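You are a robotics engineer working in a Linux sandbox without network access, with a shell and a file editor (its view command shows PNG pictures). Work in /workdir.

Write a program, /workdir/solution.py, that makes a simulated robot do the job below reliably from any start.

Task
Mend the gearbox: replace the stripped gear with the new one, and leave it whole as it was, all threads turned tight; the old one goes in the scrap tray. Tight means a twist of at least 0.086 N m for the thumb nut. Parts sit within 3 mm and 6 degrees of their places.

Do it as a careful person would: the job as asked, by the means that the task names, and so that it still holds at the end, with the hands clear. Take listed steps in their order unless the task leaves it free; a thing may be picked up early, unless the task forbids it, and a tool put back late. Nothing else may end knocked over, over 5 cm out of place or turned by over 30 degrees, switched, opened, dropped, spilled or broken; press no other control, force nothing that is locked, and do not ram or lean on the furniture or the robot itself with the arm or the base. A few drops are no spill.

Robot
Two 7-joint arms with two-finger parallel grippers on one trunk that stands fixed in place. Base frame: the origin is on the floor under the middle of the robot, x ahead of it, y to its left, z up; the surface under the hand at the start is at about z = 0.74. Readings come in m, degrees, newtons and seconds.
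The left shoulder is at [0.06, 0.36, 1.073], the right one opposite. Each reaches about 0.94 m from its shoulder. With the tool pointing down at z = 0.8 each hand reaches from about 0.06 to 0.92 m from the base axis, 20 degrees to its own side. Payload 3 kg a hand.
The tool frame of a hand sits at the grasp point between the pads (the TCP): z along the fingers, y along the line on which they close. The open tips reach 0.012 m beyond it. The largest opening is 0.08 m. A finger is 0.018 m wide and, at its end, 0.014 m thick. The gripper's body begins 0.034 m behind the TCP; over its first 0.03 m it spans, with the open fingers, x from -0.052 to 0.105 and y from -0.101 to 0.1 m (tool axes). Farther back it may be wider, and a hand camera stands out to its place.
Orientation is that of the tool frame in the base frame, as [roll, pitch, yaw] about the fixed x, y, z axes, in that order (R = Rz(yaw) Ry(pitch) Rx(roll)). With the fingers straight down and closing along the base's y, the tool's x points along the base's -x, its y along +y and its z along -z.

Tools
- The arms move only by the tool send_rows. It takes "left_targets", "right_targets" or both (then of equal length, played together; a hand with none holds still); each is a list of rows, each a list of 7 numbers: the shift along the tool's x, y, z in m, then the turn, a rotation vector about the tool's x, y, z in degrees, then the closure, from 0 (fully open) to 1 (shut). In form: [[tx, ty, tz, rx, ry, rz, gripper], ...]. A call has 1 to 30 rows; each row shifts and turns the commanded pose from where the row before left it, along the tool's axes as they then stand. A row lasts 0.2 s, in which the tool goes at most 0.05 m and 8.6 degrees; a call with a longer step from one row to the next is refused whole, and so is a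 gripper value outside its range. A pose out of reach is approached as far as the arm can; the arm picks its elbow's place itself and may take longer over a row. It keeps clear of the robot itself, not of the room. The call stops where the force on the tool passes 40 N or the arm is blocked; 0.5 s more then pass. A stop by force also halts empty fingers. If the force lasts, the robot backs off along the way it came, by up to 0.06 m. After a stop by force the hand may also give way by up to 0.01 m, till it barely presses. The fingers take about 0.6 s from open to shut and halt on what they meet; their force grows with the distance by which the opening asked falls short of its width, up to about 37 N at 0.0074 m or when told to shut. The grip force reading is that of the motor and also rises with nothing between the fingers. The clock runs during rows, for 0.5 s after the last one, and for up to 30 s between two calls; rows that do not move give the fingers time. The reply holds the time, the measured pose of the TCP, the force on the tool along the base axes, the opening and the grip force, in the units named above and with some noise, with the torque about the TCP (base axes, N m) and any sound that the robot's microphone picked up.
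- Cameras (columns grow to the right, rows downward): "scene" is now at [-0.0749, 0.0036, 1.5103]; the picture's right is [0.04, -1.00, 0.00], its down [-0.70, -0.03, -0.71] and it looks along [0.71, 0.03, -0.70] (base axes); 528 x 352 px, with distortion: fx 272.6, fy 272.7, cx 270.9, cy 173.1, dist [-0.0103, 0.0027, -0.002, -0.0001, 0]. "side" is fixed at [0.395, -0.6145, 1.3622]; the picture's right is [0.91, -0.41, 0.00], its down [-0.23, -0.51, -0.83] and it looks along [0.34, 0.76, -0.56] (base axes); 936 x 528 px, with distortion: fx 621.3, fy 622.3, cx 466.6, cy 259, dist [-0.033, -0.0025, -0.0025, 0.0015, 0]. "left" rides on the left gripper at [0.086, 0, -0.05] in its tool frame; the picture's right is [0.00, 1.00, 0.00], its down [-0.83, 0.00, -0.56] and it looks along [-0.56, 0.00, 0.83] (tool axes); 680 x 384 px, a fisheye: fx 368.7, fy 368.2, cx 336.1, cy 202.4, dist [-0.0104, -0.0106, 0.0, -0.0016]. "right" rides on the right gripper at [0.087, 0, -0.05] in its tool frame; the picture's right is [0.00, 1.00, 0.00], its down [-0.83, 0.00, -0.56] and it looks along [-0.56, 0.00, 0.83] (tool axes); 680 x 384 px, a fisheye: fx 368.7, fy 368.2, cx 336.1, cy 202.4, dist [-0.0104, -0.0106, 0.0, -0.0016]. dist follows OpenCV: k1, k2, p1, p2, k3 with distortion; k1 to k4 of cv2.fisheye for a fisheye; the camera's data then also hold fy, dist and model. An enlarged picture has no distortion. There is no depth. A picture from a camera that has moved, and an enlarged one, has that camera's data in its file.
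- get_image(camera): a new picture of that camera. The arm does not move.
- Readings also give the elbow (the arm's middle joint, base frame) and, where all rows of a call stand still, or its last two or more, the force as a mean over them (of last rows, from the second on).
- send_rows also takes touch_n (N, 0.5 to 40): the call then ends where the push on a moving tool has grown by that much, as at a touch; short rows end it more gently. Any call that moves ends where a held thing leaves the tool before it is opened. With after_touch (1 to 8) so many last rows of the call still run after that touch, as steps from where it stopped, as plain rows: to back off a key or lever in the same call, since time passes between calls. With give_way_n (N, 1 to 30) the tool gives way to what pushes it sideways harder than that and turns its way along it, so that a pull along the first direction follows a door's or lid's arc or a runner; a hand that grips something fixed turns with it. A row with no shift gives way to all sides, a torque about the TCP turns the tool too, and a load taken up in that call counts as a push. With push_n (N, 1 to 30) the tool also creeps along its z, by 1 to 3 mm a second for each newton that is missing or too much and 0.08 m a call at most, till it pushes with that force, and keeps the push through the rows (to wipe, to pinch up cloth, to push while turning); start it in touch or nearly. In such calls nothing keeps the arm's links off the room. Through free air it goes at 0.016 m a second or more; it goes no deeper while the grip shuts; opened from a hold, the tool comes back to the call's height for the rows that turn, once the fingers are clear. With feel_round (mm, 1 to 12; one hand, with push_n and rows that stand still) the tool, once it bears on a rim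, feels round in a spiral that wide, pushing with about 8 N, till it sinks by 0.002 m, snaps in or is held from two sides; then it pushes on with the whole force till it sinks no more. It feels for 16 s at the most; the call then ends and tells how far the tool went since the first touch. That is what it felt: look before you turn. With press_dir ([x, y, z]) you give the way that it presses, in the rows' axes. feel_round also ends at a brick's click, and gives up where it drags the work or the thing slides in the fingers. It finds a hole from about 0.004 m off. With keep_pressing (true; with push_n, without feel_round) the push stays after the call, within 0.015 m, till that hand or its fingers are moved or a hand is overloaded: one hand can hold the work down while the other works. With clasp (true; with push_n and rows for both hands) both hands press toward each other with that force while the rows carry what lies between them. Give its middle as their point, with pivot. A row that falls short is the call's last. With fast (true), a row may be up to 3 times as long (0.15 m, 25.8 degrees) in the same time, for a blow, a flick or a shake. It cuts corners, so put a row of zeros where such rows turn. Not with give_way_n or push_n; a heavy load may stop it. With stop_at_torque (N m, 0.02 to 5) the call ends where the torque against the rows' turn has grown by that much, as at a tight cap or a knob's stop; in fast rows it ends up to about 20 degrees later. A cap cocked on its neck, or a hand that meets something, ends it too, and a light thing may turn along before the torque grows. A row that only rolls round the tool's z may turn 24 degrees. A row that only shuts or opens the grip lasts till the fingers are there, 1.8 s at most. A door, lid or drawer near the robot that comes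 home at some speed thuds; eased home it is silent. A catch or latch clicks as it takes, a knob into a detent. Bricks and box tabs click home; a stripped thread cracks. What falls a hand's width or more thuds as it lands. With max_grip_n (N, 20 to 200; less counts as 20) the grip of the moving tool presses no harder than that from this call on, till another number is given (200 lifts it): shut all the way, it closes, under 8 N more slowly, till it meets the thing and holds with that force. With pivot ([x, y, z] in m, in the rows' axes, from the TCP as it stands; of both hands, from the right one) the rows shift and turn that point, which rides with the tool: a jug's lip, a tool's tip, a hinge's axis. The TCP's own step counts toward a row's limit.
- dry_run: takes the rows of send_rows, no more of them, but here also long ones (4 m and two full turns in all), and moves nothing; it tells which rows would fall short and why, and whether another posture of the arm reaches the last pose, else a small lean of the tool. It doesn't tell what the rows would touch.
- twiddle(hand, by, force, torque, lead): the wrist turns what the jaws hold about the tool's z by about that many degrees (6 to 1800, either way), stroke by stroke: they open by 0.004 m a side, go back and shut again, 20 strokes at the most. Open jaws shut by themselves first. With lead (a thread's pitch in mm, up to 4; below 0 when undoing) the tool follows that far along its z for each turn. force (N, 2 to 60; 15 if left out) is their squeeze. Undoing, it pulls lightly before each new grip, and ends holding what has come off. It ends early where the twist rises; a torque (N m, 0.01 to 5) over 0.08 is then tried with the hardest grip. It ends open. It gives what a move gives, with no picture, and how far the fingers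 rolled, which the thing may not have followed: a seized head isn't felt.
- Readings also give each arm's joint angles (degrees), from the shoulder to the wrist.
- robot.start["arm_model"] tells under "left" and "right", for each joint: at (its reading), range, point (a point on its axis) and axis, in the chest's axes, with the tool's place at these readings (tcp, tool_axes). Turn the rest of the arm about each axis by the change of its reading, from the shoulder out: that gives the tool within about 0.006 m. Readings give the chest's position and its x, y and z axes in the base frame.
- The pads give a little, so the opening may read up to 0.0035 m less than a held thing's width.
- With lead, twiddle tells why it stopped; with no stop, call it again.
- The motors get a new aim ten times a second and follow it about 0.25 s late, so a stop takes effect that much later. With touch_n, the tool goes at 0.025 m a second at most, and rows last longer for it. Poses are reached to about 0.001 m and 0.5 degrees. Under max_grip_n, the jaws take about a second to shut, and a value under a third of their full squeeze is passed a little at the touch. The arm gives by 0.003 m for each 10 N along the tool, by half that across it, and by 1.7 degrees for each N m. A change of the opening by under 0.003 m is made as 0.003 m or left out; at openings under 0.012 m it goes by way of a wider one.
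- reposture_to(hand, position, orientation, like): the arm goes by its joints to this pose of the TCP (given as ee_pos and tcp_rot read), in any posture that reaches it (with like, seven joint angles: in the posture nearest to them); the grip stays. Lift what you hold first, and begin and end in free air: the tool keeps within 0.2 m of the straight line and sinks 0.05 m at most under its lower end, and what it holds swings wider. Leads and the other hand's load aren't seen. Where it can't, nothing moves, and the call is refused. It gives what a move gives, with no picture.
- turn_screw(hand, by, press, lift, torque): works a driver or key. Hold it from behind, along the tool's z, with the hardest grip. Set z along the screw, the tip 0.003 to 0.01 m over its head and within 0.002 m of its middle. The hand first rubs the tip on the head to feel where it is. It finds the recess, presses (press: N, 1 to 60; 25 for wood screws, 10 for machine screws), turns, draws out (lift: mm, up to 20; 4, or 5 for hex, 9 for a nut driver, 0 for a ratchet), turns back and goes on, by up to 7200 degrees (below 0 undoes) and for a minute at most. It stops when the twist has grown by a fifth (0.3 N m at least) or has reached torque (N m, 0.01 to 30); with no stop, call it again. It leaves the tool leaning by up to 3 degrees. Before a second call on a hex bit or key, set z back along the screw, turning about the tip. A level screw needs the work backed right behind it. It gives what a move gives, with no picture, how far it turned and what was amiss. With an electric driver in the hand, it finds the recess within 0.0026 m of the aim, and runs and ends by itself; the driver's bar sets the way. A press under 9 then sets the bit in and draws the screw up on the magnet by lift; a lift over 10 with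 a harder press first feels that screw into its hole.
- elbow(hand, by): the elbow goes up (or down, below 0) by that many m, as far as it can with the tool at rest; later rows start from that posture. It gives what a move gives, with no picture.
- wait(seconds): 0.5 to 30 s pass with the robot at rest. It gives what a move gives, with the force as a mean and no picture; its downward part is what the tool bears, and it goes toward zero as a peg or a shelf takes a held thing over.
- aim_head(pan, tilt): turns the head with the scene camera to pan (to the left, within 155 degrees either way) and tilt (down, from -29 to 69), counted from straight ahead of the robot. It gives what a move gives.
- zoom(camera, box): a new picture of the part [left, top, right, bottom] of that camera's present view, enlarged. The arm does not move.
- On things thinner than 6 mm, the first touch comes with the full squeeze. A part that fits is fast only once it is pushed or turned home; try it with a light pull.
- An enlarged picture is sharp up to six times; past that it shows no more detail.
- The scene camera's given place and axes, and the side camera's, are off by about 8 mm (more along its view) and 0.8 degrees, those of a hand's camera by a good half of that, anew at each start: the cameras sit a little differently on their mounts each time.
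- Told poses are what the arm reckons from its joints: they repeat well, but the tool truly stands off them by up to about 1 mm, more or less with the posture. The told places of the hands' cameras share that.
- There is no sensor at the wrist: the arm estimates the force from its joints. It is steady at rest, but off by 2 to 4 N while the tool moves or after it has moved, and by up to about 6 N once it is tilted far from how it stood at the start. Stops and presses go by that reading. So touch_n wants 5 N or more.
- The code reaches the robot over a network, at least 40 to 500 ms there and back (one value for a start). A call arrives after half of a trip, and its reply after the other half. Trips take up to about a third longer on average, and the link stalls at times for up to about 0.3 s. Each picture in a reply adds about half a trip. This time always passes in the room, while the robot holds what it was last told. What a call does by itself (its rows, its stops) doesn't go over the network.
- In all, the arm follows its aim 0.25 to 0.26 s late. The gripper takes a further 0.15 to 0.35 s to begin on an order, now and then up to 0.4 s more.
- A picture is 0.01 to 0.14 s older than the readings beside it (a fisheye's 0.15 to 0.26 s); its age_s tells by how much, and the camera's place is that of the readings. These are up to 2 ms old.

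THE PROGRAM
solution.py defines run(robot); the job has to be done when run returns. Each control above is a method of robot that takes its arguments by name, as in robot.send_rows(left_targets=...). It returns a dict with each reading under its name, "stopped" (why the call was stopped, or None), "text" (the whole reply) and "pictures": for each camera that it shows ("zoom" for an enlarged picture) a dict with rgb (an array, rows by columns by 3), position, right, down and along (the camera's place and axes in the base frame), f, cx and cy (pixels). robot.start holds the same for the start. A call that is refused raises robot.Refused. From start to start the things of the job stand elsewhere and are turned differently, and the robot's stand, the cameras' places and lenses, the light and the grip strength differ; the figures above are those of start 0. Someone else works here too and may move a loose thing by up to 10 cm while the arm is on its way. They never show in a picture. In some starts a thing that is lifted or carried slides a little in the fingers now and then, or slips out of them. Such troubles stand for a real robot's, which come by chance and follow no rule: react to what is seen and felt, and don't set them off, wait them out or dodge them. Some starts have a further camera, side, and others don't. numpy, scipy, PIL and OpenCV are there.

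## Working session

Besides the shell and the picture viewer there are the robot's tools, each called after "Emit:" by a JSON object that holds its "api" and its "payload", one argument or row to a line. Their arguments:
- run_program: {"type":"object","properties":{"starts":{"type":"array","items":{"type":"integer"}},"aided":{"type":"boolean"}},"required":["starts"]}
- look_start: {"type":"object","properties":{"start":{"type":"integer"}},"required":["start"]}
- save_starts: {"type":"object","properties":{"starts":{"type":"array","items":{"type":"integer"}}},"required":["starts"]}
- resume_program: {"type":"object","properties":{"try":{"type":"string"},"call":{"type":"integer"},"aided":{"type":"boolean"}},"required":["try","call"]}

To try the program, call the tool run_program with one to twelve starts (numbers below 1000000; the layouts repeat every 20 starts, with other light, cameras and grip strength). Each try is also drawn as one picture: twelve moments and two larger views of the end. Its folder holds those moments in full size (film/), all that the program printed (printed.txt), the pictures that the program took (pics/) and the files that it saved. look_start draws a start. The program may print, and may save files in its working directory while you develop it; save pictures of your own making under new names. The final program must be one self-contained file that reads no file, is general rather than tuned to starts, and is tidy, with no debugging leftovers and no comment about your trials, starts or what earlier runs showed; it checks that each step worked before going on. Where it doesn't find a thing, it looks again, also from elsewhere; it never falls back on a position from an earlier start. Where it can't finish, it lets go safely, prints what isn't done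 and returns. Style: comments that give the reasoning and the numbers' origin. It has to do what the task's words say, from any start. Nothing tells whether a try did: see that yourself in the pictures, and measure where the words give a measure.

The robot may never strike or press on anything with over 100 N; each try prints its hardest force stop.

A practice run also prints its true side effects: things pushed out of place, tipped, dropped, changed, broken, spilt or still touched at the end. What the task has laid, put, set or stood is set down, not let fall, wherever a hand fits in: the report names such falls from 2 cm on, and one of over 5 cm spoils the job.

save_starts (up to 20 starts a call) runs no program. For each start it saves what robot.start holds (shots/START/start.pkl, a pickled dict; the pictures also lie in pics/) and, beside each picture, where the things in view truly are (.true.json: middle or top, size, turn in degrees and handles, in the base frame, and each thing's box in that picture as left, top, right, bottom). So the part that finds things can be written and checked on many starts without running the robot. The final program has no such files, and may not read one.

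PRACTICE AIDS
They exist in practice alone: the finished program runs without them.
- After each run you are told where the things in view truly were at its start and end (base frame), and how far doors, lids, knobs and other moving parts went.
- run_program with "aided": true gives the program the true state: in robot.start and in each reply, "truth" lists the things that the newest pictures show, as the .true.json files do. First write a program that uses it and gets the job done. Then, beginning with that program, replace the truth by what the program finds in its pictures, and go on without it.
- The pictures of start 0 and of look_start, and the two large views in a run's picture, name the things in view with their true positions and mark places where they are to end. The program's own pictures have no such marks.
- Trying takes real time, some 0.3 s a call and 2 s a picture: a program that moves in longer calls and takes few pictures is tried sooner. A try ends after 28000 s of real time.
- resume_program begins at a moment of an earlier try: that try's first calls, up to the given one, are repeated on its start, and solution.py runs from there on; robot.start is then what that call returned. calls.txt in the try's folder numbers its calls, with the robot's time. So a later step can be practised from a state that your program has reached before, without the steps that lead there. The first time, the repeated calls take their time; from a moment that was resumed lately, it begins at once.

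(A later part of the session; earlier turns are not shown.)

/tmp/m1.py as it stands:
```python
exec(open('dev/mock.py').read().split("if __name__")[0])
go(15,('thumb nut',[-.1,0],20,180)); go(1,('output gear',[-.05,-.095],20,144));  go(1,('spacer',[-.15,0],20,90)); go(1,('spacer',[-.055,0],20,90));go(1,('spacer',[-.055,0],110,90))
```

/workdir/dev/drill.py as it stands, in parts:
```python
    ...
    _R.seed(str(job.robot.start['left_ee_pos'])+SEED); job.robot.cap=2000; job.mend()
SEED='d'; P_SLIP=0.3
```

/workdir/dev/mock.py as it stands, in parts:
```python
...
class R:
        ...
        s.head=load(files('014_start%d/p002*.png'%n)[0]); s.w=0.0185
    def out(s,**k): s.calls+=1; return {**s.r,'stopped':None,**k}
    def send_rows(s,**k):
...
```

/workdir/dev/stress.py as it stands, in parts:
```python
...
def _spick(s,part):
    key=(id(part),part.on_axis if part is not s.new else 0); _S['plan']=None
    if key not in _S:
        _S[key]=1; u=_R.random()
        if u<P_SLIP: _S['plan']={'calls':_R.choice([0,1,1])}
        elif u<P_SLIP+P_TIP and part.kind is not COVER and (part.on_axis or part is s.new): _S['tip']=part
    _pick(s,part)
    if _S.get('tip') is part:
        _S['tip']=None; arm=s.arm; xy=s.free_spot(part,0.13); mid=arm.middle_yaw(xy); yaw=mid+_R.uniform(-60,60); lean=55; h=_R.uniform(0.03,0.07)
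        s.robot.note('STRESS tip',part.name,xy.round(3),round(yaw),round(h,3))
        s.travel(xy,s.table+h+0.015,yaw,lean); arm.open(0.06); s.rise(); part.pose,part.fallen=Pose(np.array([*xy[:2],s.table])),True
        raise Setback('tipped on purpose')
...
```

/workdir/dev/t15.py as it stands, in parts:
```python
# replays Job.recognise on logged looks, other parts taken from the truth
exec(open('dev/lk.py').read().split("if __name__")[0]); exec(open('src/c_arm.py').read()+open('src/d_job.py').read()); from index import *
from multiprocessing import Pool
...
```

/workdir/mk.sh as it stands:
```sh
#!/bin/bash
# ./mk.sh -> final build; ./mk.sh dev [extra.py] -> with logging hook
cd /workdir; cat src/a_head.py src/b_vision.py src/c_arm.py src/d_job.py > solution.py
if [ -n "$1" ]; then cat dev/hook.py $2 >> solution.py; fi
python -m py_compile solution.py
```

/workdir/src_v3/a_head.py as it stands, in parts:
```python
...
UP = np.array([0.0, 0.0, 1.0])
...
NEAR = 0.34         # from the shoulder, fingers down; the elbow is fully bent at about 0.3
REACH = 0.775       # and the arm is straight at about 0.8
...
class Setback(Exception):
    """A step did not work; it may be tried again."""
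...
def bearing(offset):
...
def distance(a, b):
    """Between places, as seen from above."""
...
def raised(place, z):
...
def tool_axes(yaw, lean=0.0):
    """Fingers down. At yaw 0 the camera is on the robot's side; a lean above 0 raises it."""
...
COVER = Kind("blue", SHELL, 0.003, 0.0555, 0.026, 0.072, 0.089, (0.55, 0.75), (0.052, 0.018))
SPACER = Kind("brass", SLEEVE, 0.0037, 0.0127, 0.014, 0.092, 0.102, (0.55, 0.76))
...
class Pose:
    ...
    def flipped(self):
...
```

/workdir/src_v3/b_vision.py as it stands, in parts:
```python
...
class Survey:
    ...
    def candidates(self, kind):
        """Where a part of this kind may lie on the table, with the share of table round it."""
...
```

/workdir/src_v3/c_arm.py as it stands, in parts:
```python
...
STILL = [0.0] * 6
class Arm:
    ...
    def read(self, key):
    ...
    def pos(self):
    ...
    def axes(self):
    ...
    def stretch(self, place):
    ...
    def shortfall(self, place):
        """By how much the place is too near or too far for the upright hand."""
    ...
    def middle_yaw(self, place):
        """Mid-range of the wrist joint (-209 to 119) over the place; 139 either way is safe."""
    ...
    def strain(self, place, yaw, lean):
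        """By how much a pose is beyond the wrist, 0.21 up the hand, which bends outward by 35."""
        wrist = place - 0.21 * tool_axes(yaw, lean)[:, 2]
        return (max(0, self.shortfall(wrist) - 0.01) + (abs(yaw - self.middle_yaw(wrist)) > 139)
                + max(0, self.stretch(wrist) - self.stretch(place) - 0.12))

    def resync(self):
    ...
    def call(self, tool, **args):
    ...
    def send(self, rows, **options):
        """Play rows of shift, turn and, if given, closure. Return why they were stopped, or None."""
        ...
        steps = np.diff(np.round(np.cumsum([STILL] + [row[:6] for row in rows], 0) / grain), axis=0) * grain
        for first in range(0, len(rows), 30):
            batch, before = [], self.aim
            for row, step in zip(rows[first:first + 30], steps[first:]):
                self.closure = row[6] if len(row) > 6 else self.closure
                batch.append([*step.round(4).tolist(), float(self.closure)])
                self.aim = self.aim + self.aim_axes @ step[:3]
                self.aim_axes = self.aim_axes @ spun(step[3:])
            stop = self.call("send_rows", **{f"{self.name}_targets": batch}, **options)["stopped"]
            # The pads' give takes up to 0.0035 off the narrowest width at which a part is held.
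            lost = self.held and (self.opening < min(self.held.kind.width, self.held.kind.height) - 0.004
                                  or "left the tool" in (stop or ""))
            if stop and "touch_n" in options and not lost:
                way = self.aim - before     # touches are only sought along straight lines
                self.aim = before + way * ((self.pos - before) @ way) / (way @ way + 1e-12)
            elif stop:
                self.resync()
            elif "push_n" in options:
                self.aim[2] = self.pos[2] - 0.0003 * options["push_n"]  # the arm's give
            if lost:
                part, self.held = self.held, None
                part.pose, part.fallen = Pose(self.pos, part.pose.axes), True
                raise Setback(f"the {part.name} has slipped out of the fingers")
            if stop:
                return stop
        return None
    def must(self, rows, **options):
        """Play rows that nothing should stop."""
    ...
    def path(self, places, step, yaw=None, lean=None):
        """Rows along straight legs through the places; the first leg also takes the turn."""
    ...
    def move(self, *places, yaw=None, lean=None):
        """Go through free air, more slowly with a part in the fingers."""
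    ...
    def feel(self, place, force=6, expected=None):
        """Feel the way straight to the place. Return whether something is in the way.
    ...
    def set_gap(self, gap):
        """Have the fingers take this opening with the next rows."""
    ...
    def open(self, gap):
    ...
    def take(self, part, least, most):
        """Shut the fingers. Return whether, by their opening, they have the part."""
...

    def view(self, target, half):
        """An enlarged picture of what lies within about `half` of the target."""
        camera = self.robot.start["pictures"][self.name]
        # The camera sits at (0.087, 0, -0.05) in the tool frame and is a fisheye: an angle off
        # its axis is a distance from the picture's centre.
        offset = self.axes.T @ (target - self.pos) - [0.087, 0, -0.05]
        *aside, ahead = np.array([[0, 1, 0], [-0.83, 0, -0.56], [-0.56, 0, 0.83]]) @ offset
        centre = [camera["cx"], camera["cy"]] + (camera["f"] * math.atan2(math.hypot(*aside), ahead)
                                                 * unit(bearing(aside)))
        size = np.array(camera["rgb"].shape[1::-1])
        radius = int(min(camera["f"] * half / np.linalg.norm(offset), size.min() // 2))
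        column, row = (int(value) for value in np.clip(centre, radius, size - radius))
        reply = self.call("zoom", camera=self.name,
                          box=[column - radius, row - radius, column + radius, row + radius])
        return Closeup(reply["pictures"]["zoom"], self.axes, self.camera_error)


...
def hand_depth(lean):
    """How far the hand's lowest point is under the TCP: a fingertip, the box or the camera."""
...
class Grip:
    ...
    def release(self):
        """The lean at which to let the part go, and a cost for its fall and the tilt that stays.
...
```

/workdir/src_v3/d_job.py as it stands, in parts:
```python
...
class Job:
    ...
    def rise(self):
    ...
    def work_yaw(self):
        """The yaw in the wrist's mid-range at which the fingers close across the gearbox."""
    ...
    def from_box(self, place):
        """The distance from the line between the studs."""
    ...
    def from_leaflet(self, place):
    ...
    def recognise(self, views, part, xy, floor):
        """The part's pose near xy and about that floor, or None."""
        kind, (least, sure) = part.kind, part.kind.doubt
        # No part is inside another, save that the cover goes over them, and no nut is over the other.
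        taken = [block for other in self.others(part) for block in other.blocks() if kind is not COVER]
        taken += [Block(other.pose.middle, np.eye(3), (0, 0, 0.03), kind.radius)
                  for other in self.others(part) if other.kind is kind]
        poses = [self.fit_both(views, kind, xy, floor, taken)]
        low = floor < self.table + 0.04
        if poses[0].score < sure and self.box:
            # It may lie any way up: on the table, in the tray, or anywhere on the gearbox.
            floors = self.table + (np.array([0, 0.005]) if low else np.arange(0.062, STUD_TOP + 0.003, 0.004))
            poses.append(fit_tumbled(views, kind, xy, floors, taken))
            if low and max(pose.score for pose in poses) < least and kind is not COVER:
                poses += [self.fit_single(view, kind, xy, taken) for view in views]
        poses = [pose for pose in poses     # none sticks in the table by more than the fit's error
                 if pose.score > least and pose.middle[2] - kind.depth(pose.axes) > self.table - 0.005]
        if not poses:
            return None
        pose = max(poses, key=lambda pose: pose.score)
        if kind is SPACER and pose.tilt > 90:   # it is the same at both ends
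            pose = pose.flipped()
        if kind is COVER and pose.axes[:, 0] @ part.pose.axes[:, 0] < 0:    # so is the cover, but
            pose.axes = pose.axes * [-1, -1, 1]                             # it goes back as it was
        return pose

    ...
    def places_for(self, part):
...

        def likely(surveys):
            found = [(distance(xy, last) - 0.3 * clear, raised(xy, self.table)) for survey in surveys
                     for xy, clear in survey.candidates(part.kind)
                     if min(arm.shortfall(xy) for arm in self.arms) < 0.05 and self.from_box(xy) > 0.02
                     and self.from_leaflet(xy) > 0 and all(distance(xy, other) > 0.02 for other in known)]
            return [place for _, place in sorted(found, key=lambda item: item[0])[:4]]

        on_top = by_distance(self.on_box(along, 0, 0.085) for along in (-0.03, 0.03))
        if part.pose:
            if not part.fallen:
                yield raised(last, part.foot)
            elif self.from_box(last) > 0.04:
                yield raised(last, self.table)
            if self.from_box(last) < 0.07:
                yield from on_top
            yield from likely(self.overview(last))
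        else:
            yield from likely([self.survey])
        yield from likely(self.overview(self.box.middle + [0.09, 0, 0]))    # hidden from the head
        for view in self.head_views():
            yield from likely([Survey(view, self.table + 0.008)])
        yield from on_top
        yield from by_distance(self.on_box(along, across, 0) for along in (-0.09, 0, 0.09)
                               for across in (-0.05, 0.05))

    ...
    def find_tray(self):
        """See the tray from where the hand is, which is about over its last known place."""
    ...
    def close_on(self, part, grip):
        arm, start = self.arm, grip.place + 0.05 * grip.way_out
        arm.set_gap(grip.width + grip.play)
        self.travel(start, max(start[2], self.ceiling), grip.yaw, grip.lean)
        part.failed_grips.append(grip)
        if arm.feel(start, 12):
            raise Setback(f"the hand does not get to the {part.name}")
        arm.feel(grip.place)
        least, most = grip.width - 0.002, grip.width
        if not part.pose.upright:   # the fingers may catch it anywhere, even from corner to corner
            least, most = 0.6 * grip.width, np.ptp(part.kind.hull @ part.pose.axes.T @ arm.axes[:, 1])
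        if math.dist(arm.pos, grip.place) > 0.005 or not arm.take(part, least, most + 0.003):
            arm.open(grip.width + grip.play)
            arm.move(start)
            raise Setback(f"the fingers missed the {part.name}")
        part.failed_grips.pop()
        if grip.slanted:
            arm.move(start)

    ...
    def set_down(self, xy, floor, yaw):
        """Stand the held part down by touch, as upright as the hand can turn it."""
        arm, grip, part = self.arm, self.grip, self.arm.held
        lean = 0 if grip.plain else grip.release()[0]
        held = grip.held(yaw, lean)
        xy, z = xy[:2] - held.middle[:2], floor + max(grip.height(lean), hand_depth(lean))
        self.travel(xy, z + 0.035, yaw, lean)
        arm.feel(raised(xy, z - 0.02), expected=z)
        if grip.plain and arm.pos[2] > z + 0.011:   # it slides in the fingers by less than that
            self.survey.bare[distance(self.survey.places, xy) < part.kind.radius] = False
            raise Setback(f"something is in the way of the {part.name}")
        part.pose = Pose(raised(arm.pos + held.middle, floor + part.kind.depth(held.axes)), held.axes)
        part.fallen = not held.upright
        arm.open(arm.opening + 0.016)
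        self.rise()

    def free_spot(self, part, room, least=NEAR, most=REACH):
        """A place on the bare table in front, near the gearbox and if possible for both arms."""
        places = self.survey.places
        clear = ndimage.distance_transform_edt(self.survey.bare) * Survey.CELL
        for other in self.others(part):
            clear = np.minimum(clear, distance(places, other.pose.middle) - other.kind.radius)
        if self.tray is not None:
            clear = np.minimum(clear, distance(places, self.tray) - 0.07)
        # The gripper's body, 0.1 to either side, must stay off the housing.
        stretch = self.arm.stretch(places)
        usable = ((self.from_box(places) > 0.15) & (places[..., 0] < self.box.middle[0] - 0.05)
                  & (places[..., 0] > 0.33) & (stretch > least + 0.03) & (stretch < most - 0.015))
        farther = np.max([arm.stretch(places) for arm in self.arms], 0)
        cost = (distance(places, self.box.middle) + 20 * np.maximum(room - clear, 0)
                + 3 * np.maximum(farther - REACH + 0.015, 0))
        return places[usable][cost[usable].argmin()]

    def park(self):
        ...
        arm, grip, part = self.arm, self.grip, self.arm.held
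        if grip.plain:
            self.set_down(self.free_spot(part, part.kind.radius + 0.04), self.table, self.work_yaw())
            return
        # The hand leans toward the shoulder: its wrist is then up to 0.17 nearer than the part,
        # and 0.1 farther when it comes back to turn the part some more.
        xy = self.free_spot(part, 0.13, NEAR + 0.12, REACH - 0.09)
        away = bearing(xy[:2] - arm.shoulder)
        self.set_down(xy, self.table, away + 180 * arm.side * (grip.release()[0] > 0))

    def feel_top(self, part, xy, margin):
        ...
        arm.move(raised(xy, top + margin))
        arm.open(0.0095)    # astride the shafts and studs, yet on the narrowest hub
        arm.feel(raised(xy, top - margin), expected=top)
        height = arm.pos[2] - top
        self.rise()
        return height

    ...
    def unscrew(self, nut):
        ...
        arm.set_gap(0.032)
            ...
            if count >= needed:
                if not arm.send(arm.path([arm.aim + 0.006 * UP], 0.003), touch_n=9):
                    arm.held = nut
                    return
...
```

```bash
cd /workdir && python - <<'EOF'
import re
def sub(path, a, b):
    s=open(path).read(); assert s.count(a)==1,(path,a,s.count(a)); open(path,'w').write(s.replace(a,b))
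C='src/c_arm.py'; D='src/d_job.py'
sub(C,'''        """By how much a pose is beyond the wrist, 0.21 up the hand, which bends outward by 35."""
        wrist = place - 0.21 * tool_axes(yaw, lean)[:, 2]
        return (max(0, self.shortfall(wrist) - 0.01) + (abs(yaw - self.middle_yaw(wrist)) > 139)
                + max(0, self.stretch(wrist) - self.stretch(place) - 0.12))
''','''        """By how much a pose is beyond the arm, judged at the wrist, which is 0.21 up the hand.

        The wrist's joints let the hand point 35 degrees toward the shoulder and 50 away from it.
        """
        wrist = place - 0.21 * tool_axes(yaw, lean)[:, 2]
        outward = self.stretch(place) - self.stretch(wrist)
        return (max(0, self.shortfall(wrist) - 0.01) + (abs(yaw - self.middle_yaw(wrist)) > 139)
                + max(0, -outward - 0.12, outward - 0.16))
''')
sub(C,'''            stop = self.call("send_rows", **{f"{self.name}_targets": batch}, **options)["stopped"]
''','''            reply = self.call("send_rows", **{f"{self.name}_targets": batch}, **options)
            stop = reply["stopped"]
''')
sub(C,'''            elif stop:
                self.resync()
''','''            elif stop or "out of reach" in reply["text"]:
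                self.resync()
''')
sub(D,'''        arm.feel(raised(xy, z - 0.02), expected=z)
        if grip.plain and arm.pos[2] > z + 0.011:   # it slides in the fingers by less than that
            self.survey.bare[distance(self.survey.places, xy) < part.kind.radius] = False
            raise Setback(f"something is in the way of the {part.name}")
''','''        touched = arm.feel(raised(xy, floor + hand_depth(lean) - 0.005), expected=z)
        # A part slides in the fingers by less than 0.011, so a touch above that is something else.
        if not touched or (grip.plain and arm.pos[2] > z + 0.011):
            self.survey.bare[distance(self.survey.places, xy) < part.kind.radius + 0.01] = False
            raise Setback(f"the {part.name} does not get down to the table there")
''')
sub(D,'''    def free_spot(self, part, room, least=NEAR, most=REACH):
        """A place on the bare table in front, near the gearbox and if possible for both arms."""
''','''    def free_spot(self, part, room, front):
        """A place on the bare table, so far in front of the gearbox, if possible for both arms."""
''')
sub(D,'''(places[..., 0] < self.box.middle[0] - 0.05)
                  & (places[..., 0] > 0.33) & (stretch > least + 0.03) & (stretch < most - 0.015))''',
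'''(places[..., 0] < self.box.middle[0] - front)
                  & (places[..., 0] > 0.33) & (stretch > NEAR + 0.03) & (stretch < REACH - 0.015))''')
sub(D,'''        if grip.plain:
            self.set_down(self.free_spot(part, part.kind.radius + 0.04), self.table, self.work_yaw())
            return
        # The hand leans toward the shoulder: its wrist is then up to 0.17 nearer than the part,
        # and 0.1 farther when it comes back to turn the part some more.
        xy = self.free_spot(part, 0.13, NEAR + 0.12, REACH - 0.09)
        away = bearing(xy[:2] - arm.shoulder)
        self.set_down(xy, self.table, away + 180 * arm.side * (grip.release()[0] > 0))
''','''        if grip.plain:
            self.set_down(self.free_spot(part, part.kind.radius + 0.04, 0.05), self.table, self.work_yaw())
        else:   # a leaning hand needs more room, and the wrist bends farthest to the side
            xy = self.free_spot(part, 0.13, 0.16)
            self.set_down(xy, self.table, bearing(xy[:2] - arm.shoulder) + 90 * arm.side)
''')
sub(D,'''        if kind is SPACER and pose.tilt > 90:   # it is the same at both ends
            pose = pose.flipped()
''','''        if kind is SPACER and pose.tilt > 90:   # it is the same at both ends
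            pose = pose.flipped()
        if kind is COVER and abs(pose.tilt - 90) < 15 and pose.axes[:, 2] @ part.pose.axes[:, 2] < -0.5:
            pose = pose.flipped()   # seen edge on, its top is taken to face as it did when it was left
''')
sub(D,'''        arm.open(0.0095)    # astride the shafts and studs, yet on the narrowest hub
        arm.feel(raised(xy, top - margin), expected=top)
        height = arm.pos[2] - top
        self.rise()
''','''        arm.set_gap(0.0095)     # astride the shafts and studs, yet on the narrowest hub
        arm.must([STILL] * 6)   # the fingers take up to 1.2 s
        arm.feel(raised(xy, top - margin), expected=top)
        height = arm.pos[2] - top
        if arm.opening > 0.0115:    # they have slid round the part and would carry it off
            arm.open(0.025)
        self.rise()
''')
EOF
grep -n "feel_top\|FELT" -A0 runs/024_start77/log.txt | head; grep -n "FELT" -B5 runs/024_start77/log.txt | cut -c1-200 | sed -n 18,34p
```

```text
52:FELT cover 0.8
--
327:FELT new gear 0.1
--
351:FELT output gear 0.2
--
434:FELT spacer -2.7
349-  #272 send l 7 {'touch_n': 6} t 630.1 [0.6426, 0.0326, 0.845] [179.9, 0.3, 90.2] F [1.7, 0.0, 1.5] op 0.0103 J [13, 39, 18, 99, -16, 44, -51] STOP stopped in row 6 (left hand): the force on the t
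350-  #273 send l 2  t 631.1 [0.6421, 0.0332, 0.9108] [179.8, 0.3, 90.2] F [1.4, -0.3, -2.0] op 0.0103 J [12, 32, 20, 99, -14, 50, -52]  
351:FELT output gear 0.2
--
429-  #332 send l 1  t 751.8 [0.6422, 0.0345, 0.8661] [179.8, 0.0, 89.9] F [0.1, 0.4, -0.8] op 0.025 J [25, 35, 4, 100, -4, 45, -59]  
430-  #333 send l 1  t 753.0 [0.6424, 0.0342, 0.8668] [179.8, 0.0, 89.9] F [-0.3, 0.7, -0.7] op 0.0113 J [25, 35, 4, 100, -4, 45, -59]  
431-  #334 send l 7 {'touch_n': 6} t 754.8 [0.6424, 0.0341, 0.8522] [179.8, 0.0, 89.9] F [0.7, 0.5, 1.7] op 0.0126 J [25, 36, 4, 100, -4, 44, -58] STOP stopped in row 6 (left hand): the force on the t
432-  #335 send l 3 {'touch_n': 6} t 755.9 [0.6425, 0.0339, 0.8521] [179.8, 0.0, 89.9] F [0.5, 0.3, 1.0] op 0.0126 J [25, 36, 4, 100, -4, 44, -58] STOP stopped in row 3 (left hand): the force on the t
433-  #336 send l 2  t 756.9 [0.6418, 0.034, 0.9107] [179.8, 0.0, 89.9] F [0.6, -1.0, -1.0] op 0.0126 J [25, 31, 5, 100, -4, 50, -59]  
434:FELT spacer -2.7
```

```bash
cd /workdir && python - <<'EOF'
def sub(path, a, b):
    s=open(path).read(); assert s.count(a)==1,(path,a,s.count(a)); open(path,'w').write(s.replace(a,b))
C='src/c_arm.py'; D='src/d_job.py'
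sub(D,'''        arm.must([STILL] * 6)   # the fingers take up to 1.2 s
''','''        arm.must([STILL] * 4)   # the fingers are slow over the last millimetres
''')
sub(D,'''        if math.dist(arm.pos, grip.place) > 0.005 or not arm.take(part, least, most + 0.003):
            arm.open(grip.width + grip.play)
            arm.move(start)
            raise Setback(f"the fingers missed the {part.name}")
''','''        if (math.dist(arm.pos, grip.place) > 0.005 or not arm.take(part, least, most + 0.003)
                or not arm.lift(grip.way_out, 15)):
            arm.open(grip.width + grip.play)
            arm.move(start)
            raise Setback(f"the fingers did not get the {part.name} free")
''')
sub(D,'''                if not arm.send(arm.path([arm.aim + 0.006 * UP], 0.003), touch_n=9):
''','''                if arm.lift(UP, 9):
''')
sub(C,'''    def view(self, target, half):
''','''    def lift(self, way, force):
        """Pull lightly. Return whether what is gripped comes along; if not, it is not forced."""
        return not self.send(self.path([self.aim + 0.006 * way], 0.003), touch_n=force)

    def view(self, target, half):
''')
sub(D,'''        def likely(surveys):
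            found = [(distance(xy, last) - 0.3 * clear, raised(xy, self.table)) for survey in surveys
                     for xy, clear in survey.candidates(part.kind)
                     if min(arm.shortfall(xy) for arm in self.arms) < 0.05 and self.from_box(xy) > 0.02
                     and self.from_leaflet(xy) > 0 and all(distance(xy, other) > 0.02 for other in known)]
''','''        def possible(xy):
            # Once a part has been seen, it can only turn up where the table was bare or hidden.
            room = (not part.pose or self.from_box(xy) < 0.2
                    or self.survey.bare[distance(self.survey.places, xy) < 0.006].any())
            return (room and min(arm.shortfall(xy) for arm in self.arms) < 0.05 and self.from_box(xy) > 0.02
                    and self.from_leaflet(xy) > 0 and all(distance(xy, other) > 0.02 for other in known))

        def likely(surveys):
            found = [(distance(xy, last) - 0.3 * clear, raised(xy, self.table)) for survey in surveys
                     for xy, clear in survey.candidates(part.kind) if possible(xy)]
''')
sub(D,'''            if self.from_box(last) < 0.07:
                yield from on_top
''','''            if self.from_box(last) < 0.07:
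                yield from on_top
            if part is self.old and self.scrapped:  # the tray may have been moved with it
                self.find_tray()
                yield raised(self.tray, self.table)
''')
EOF
sed -i "s/def out(s,\*\*k): s.calls+=1; return {\*\*s.r,'stopped':None,\*\*k}/def out(s,**k): s.calls+=1; return {**s.r,'stopped':None,'text':'',**k}/" dev/mock.py
sed -i 's/s.free_spot(part,0.13)/s.free_spot(part,0.13,0.16)/' dev/stress.py
python /tmp/m1.py 2>&1 | cut -c1-200 | tail -40
```

```text
calls 348
 down [ 0.44 -0.1 ] 90 0 0
 down [ 0.44 -0.16] 90 0 0
 pick cover right 90 0 0.021 False [0.    0.    0.009]; down [0.43 0.02] 90 0 0
 pick spacer right 90 0 0.021 False [0.    0.    0.009]; down [ 0.46 -0.21] 90 0 0
 pick output gear right 90 0 0.021 False [0.    0.    0.013]; down [ 0.5  -0.27] 90 0 0
 pick stripped gear right 90 0 0.021 False [0.    0.    0.015]; down [ 0.63 -0.26] 90 0 0
 pick new gear right 106 0 0.021 False [0.    0.    0.015]; pick output gear right 200 10 0.021 False [0.001 0.    0.004]; down [0.35 0.2 ] 153 65 89
 pick output gear right -27 53 0.021 False [-0.  0.  0.]; down [0.35 0.2 ] 153 -19 18
 pick output gear right 123 0 0.021 False [0.    0.    0.013]; pick spacer right 80 0 0.021 False [0.    0.    0.009]; pick cover right 90 0 0.024 False [0.    0.    0.009]; pick thumb nut right 95 0 
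calls 315
 down [ 0.44 -0.1 ] 90 0 0
 down [ 0.44 -0.16] 90 0 0
 pick cover right 90 0 0.021 False [0.    0.    0.009]; down [0.43 0.02] 90 0 0
 pick spacer right 90 0 0.021 False [0.    0.    0.009]; down [ 0.46 -0.21] 90 0 0
 pick output gear right 90 0 0.021 False [0.    0.    0.013]; down [ 0.5  -0.27] 90 0 0
 pick stripped gear right 90 0 0.021 False [0.    0.    0.015]; down [ 0.63 -0.26] 90 0 0
 pick new gear right 106 0 0.021 False [0.    0.    0.015]; pick output gear right 72 0 0.021 False [0.    0.    0.013]; pick spacer right 200 0 0.021 False [0.004 0.001 0.007]; down [ 0.43 -0.29] 101
 pick spacer right 71 0 0.021 False [0.    0.    0.009]; pick cover right 90 0 0.024 False [0.    0.    0.009]; pick thumb nut right 95 0 0.021 False [0.    0.    0.008]; pick thumb nut right 88 0 0.0
calls 300
 down [ 0.44 -0.1 ] 90 0 0
 down [ 0.44 -0.16] 90 0 0
 pick cover right 90 0 0.021 False [0.    0.    0.009]; down [0.43 0.02] 90 0 0
 pick spacer right 90 0 0.021 False [0.    0.    0.009]; down [ 0.46 -0.21] 90 0 0
 pick output gear right 90 0 0.021 False [0.    0.    0.013]; down [ 0.5  -0.27] 90 0 0
 pick stripped gear right 90 0 0.021 False [0.    0.    0.015]; down [ 0.63 -0.26] 90 0 0
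 pick new gear right 106 0 0.021 False [0.    0.    0.015]; pick output gear right 72 0 0.021 False [0.    0.    0.013]; pick spacer right 179 53 0.021 False [-0.004  0.     0.009]; down [ 0.43 -0.29]
 pick spacer right 122 0 0.021 False [ 0.002 -0.003  0.007]; down [ 0.43 -0.29] 101 53 37
 pick spacer right 71 0 0.021 False [0.    0.    0.009]; pick cover right 90 0 0.024 False [0.    0.    0.009]; pick thumb nut right 95 0 0.021 False [0.    0.    0.008]; pick thumb nut right 88 0 0.0
calls 315
 down [ 0.44 -0.1 ] 90 0 0
 down [ 0.44 -0.16] 90 0 0
 pick cover right 90 0 0.021 False [0.    0.    0.009]; down [0.43 0.02] 90 0 0
 pick spacer right 90 0 0.021 False [0.    0.    0.009]; down [ 0.46 -0.21] 90 0 0
 pick output gear right 90 0 0.021 False [0.    0.    0.013]; down [ 0.5  -0.27] 90 0 0
 pick stripped gear right 90 0 0.021 False [0.    0.    0.015]; down [ 0.63 -0.26] 90 0 0
 pick new gear right 106 0 0.021 False [0.    0.    0.015]; pick output gear right 72 0 0.021 False [0.    0.    0.013]; pick spacer right 179 53 0.021 False [-0.004  0.     0.009]; down [ 0.43 -0.29]
 pick spacer right 32 30 0.021 False [0.   0.   0.01]; down [ 0.43 -0.29] 101 -19 41
 pick spacer right 71 0 0.021 False [0.    0.    0.009]; pick cover right 90 0 0.024 False [0.    0.    0.009]; pick thumb nut right 95 0 0.021 False [0.    0.    0.008]; pick thumb nut right 88 0 0.0
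calls 315
```

```bash
cd /workdir && sed -i "s/^SEED='d'; P_SLIP=0.3/SEED='e'; P_SLIP=0.3/" dev/drill.py && ./mk.sh dev && python dev/smoke.py && ./mk.sh dev dev/drill.py
```

```text
GRIP cover yaw -90 lean 0 at [440. 170. 766.] play 0.024 slant 0 release 0 room 11.8 cpu 0.0
FELT cover 0.0
STEP put_on thumb nut t 0.0 call 269
SEEN thumb nut left at [440.  54.] 0.74 [440.0, 54.0, 746.0] h-90 t0 s0.90 cpu 0.2 
GRIP thumb nut yaw -99 lean 0 at [440.  54. 754.] play 0.021 slant 0 release 0 room 20.3 cpu 0.0
FELT thumb nut -0.0
STEP put_on thumb nut t 0.0 call 301
SEEN thumb nut left at [442.  -6.] 0.74 [442.0, -6.0, 746.0] h-90 t0 s0.90 cpu 0.2 
GRIP thumb nut yaw -104 lean 0 at [442.  -6. 754.] play 0.021 slant 0 release 0 room 17.8 cpu 0.0
FELT thumb nut -0.0
STEP scrap stripped gear t 0.0 call 333
SEEN stripped gear left at [ 629. -104.] 0.744 [628.7, -104.4, 758.0] h-90 t0 s0.90 cpu 0.2 
The gearbox is mended.
415 log lines
```

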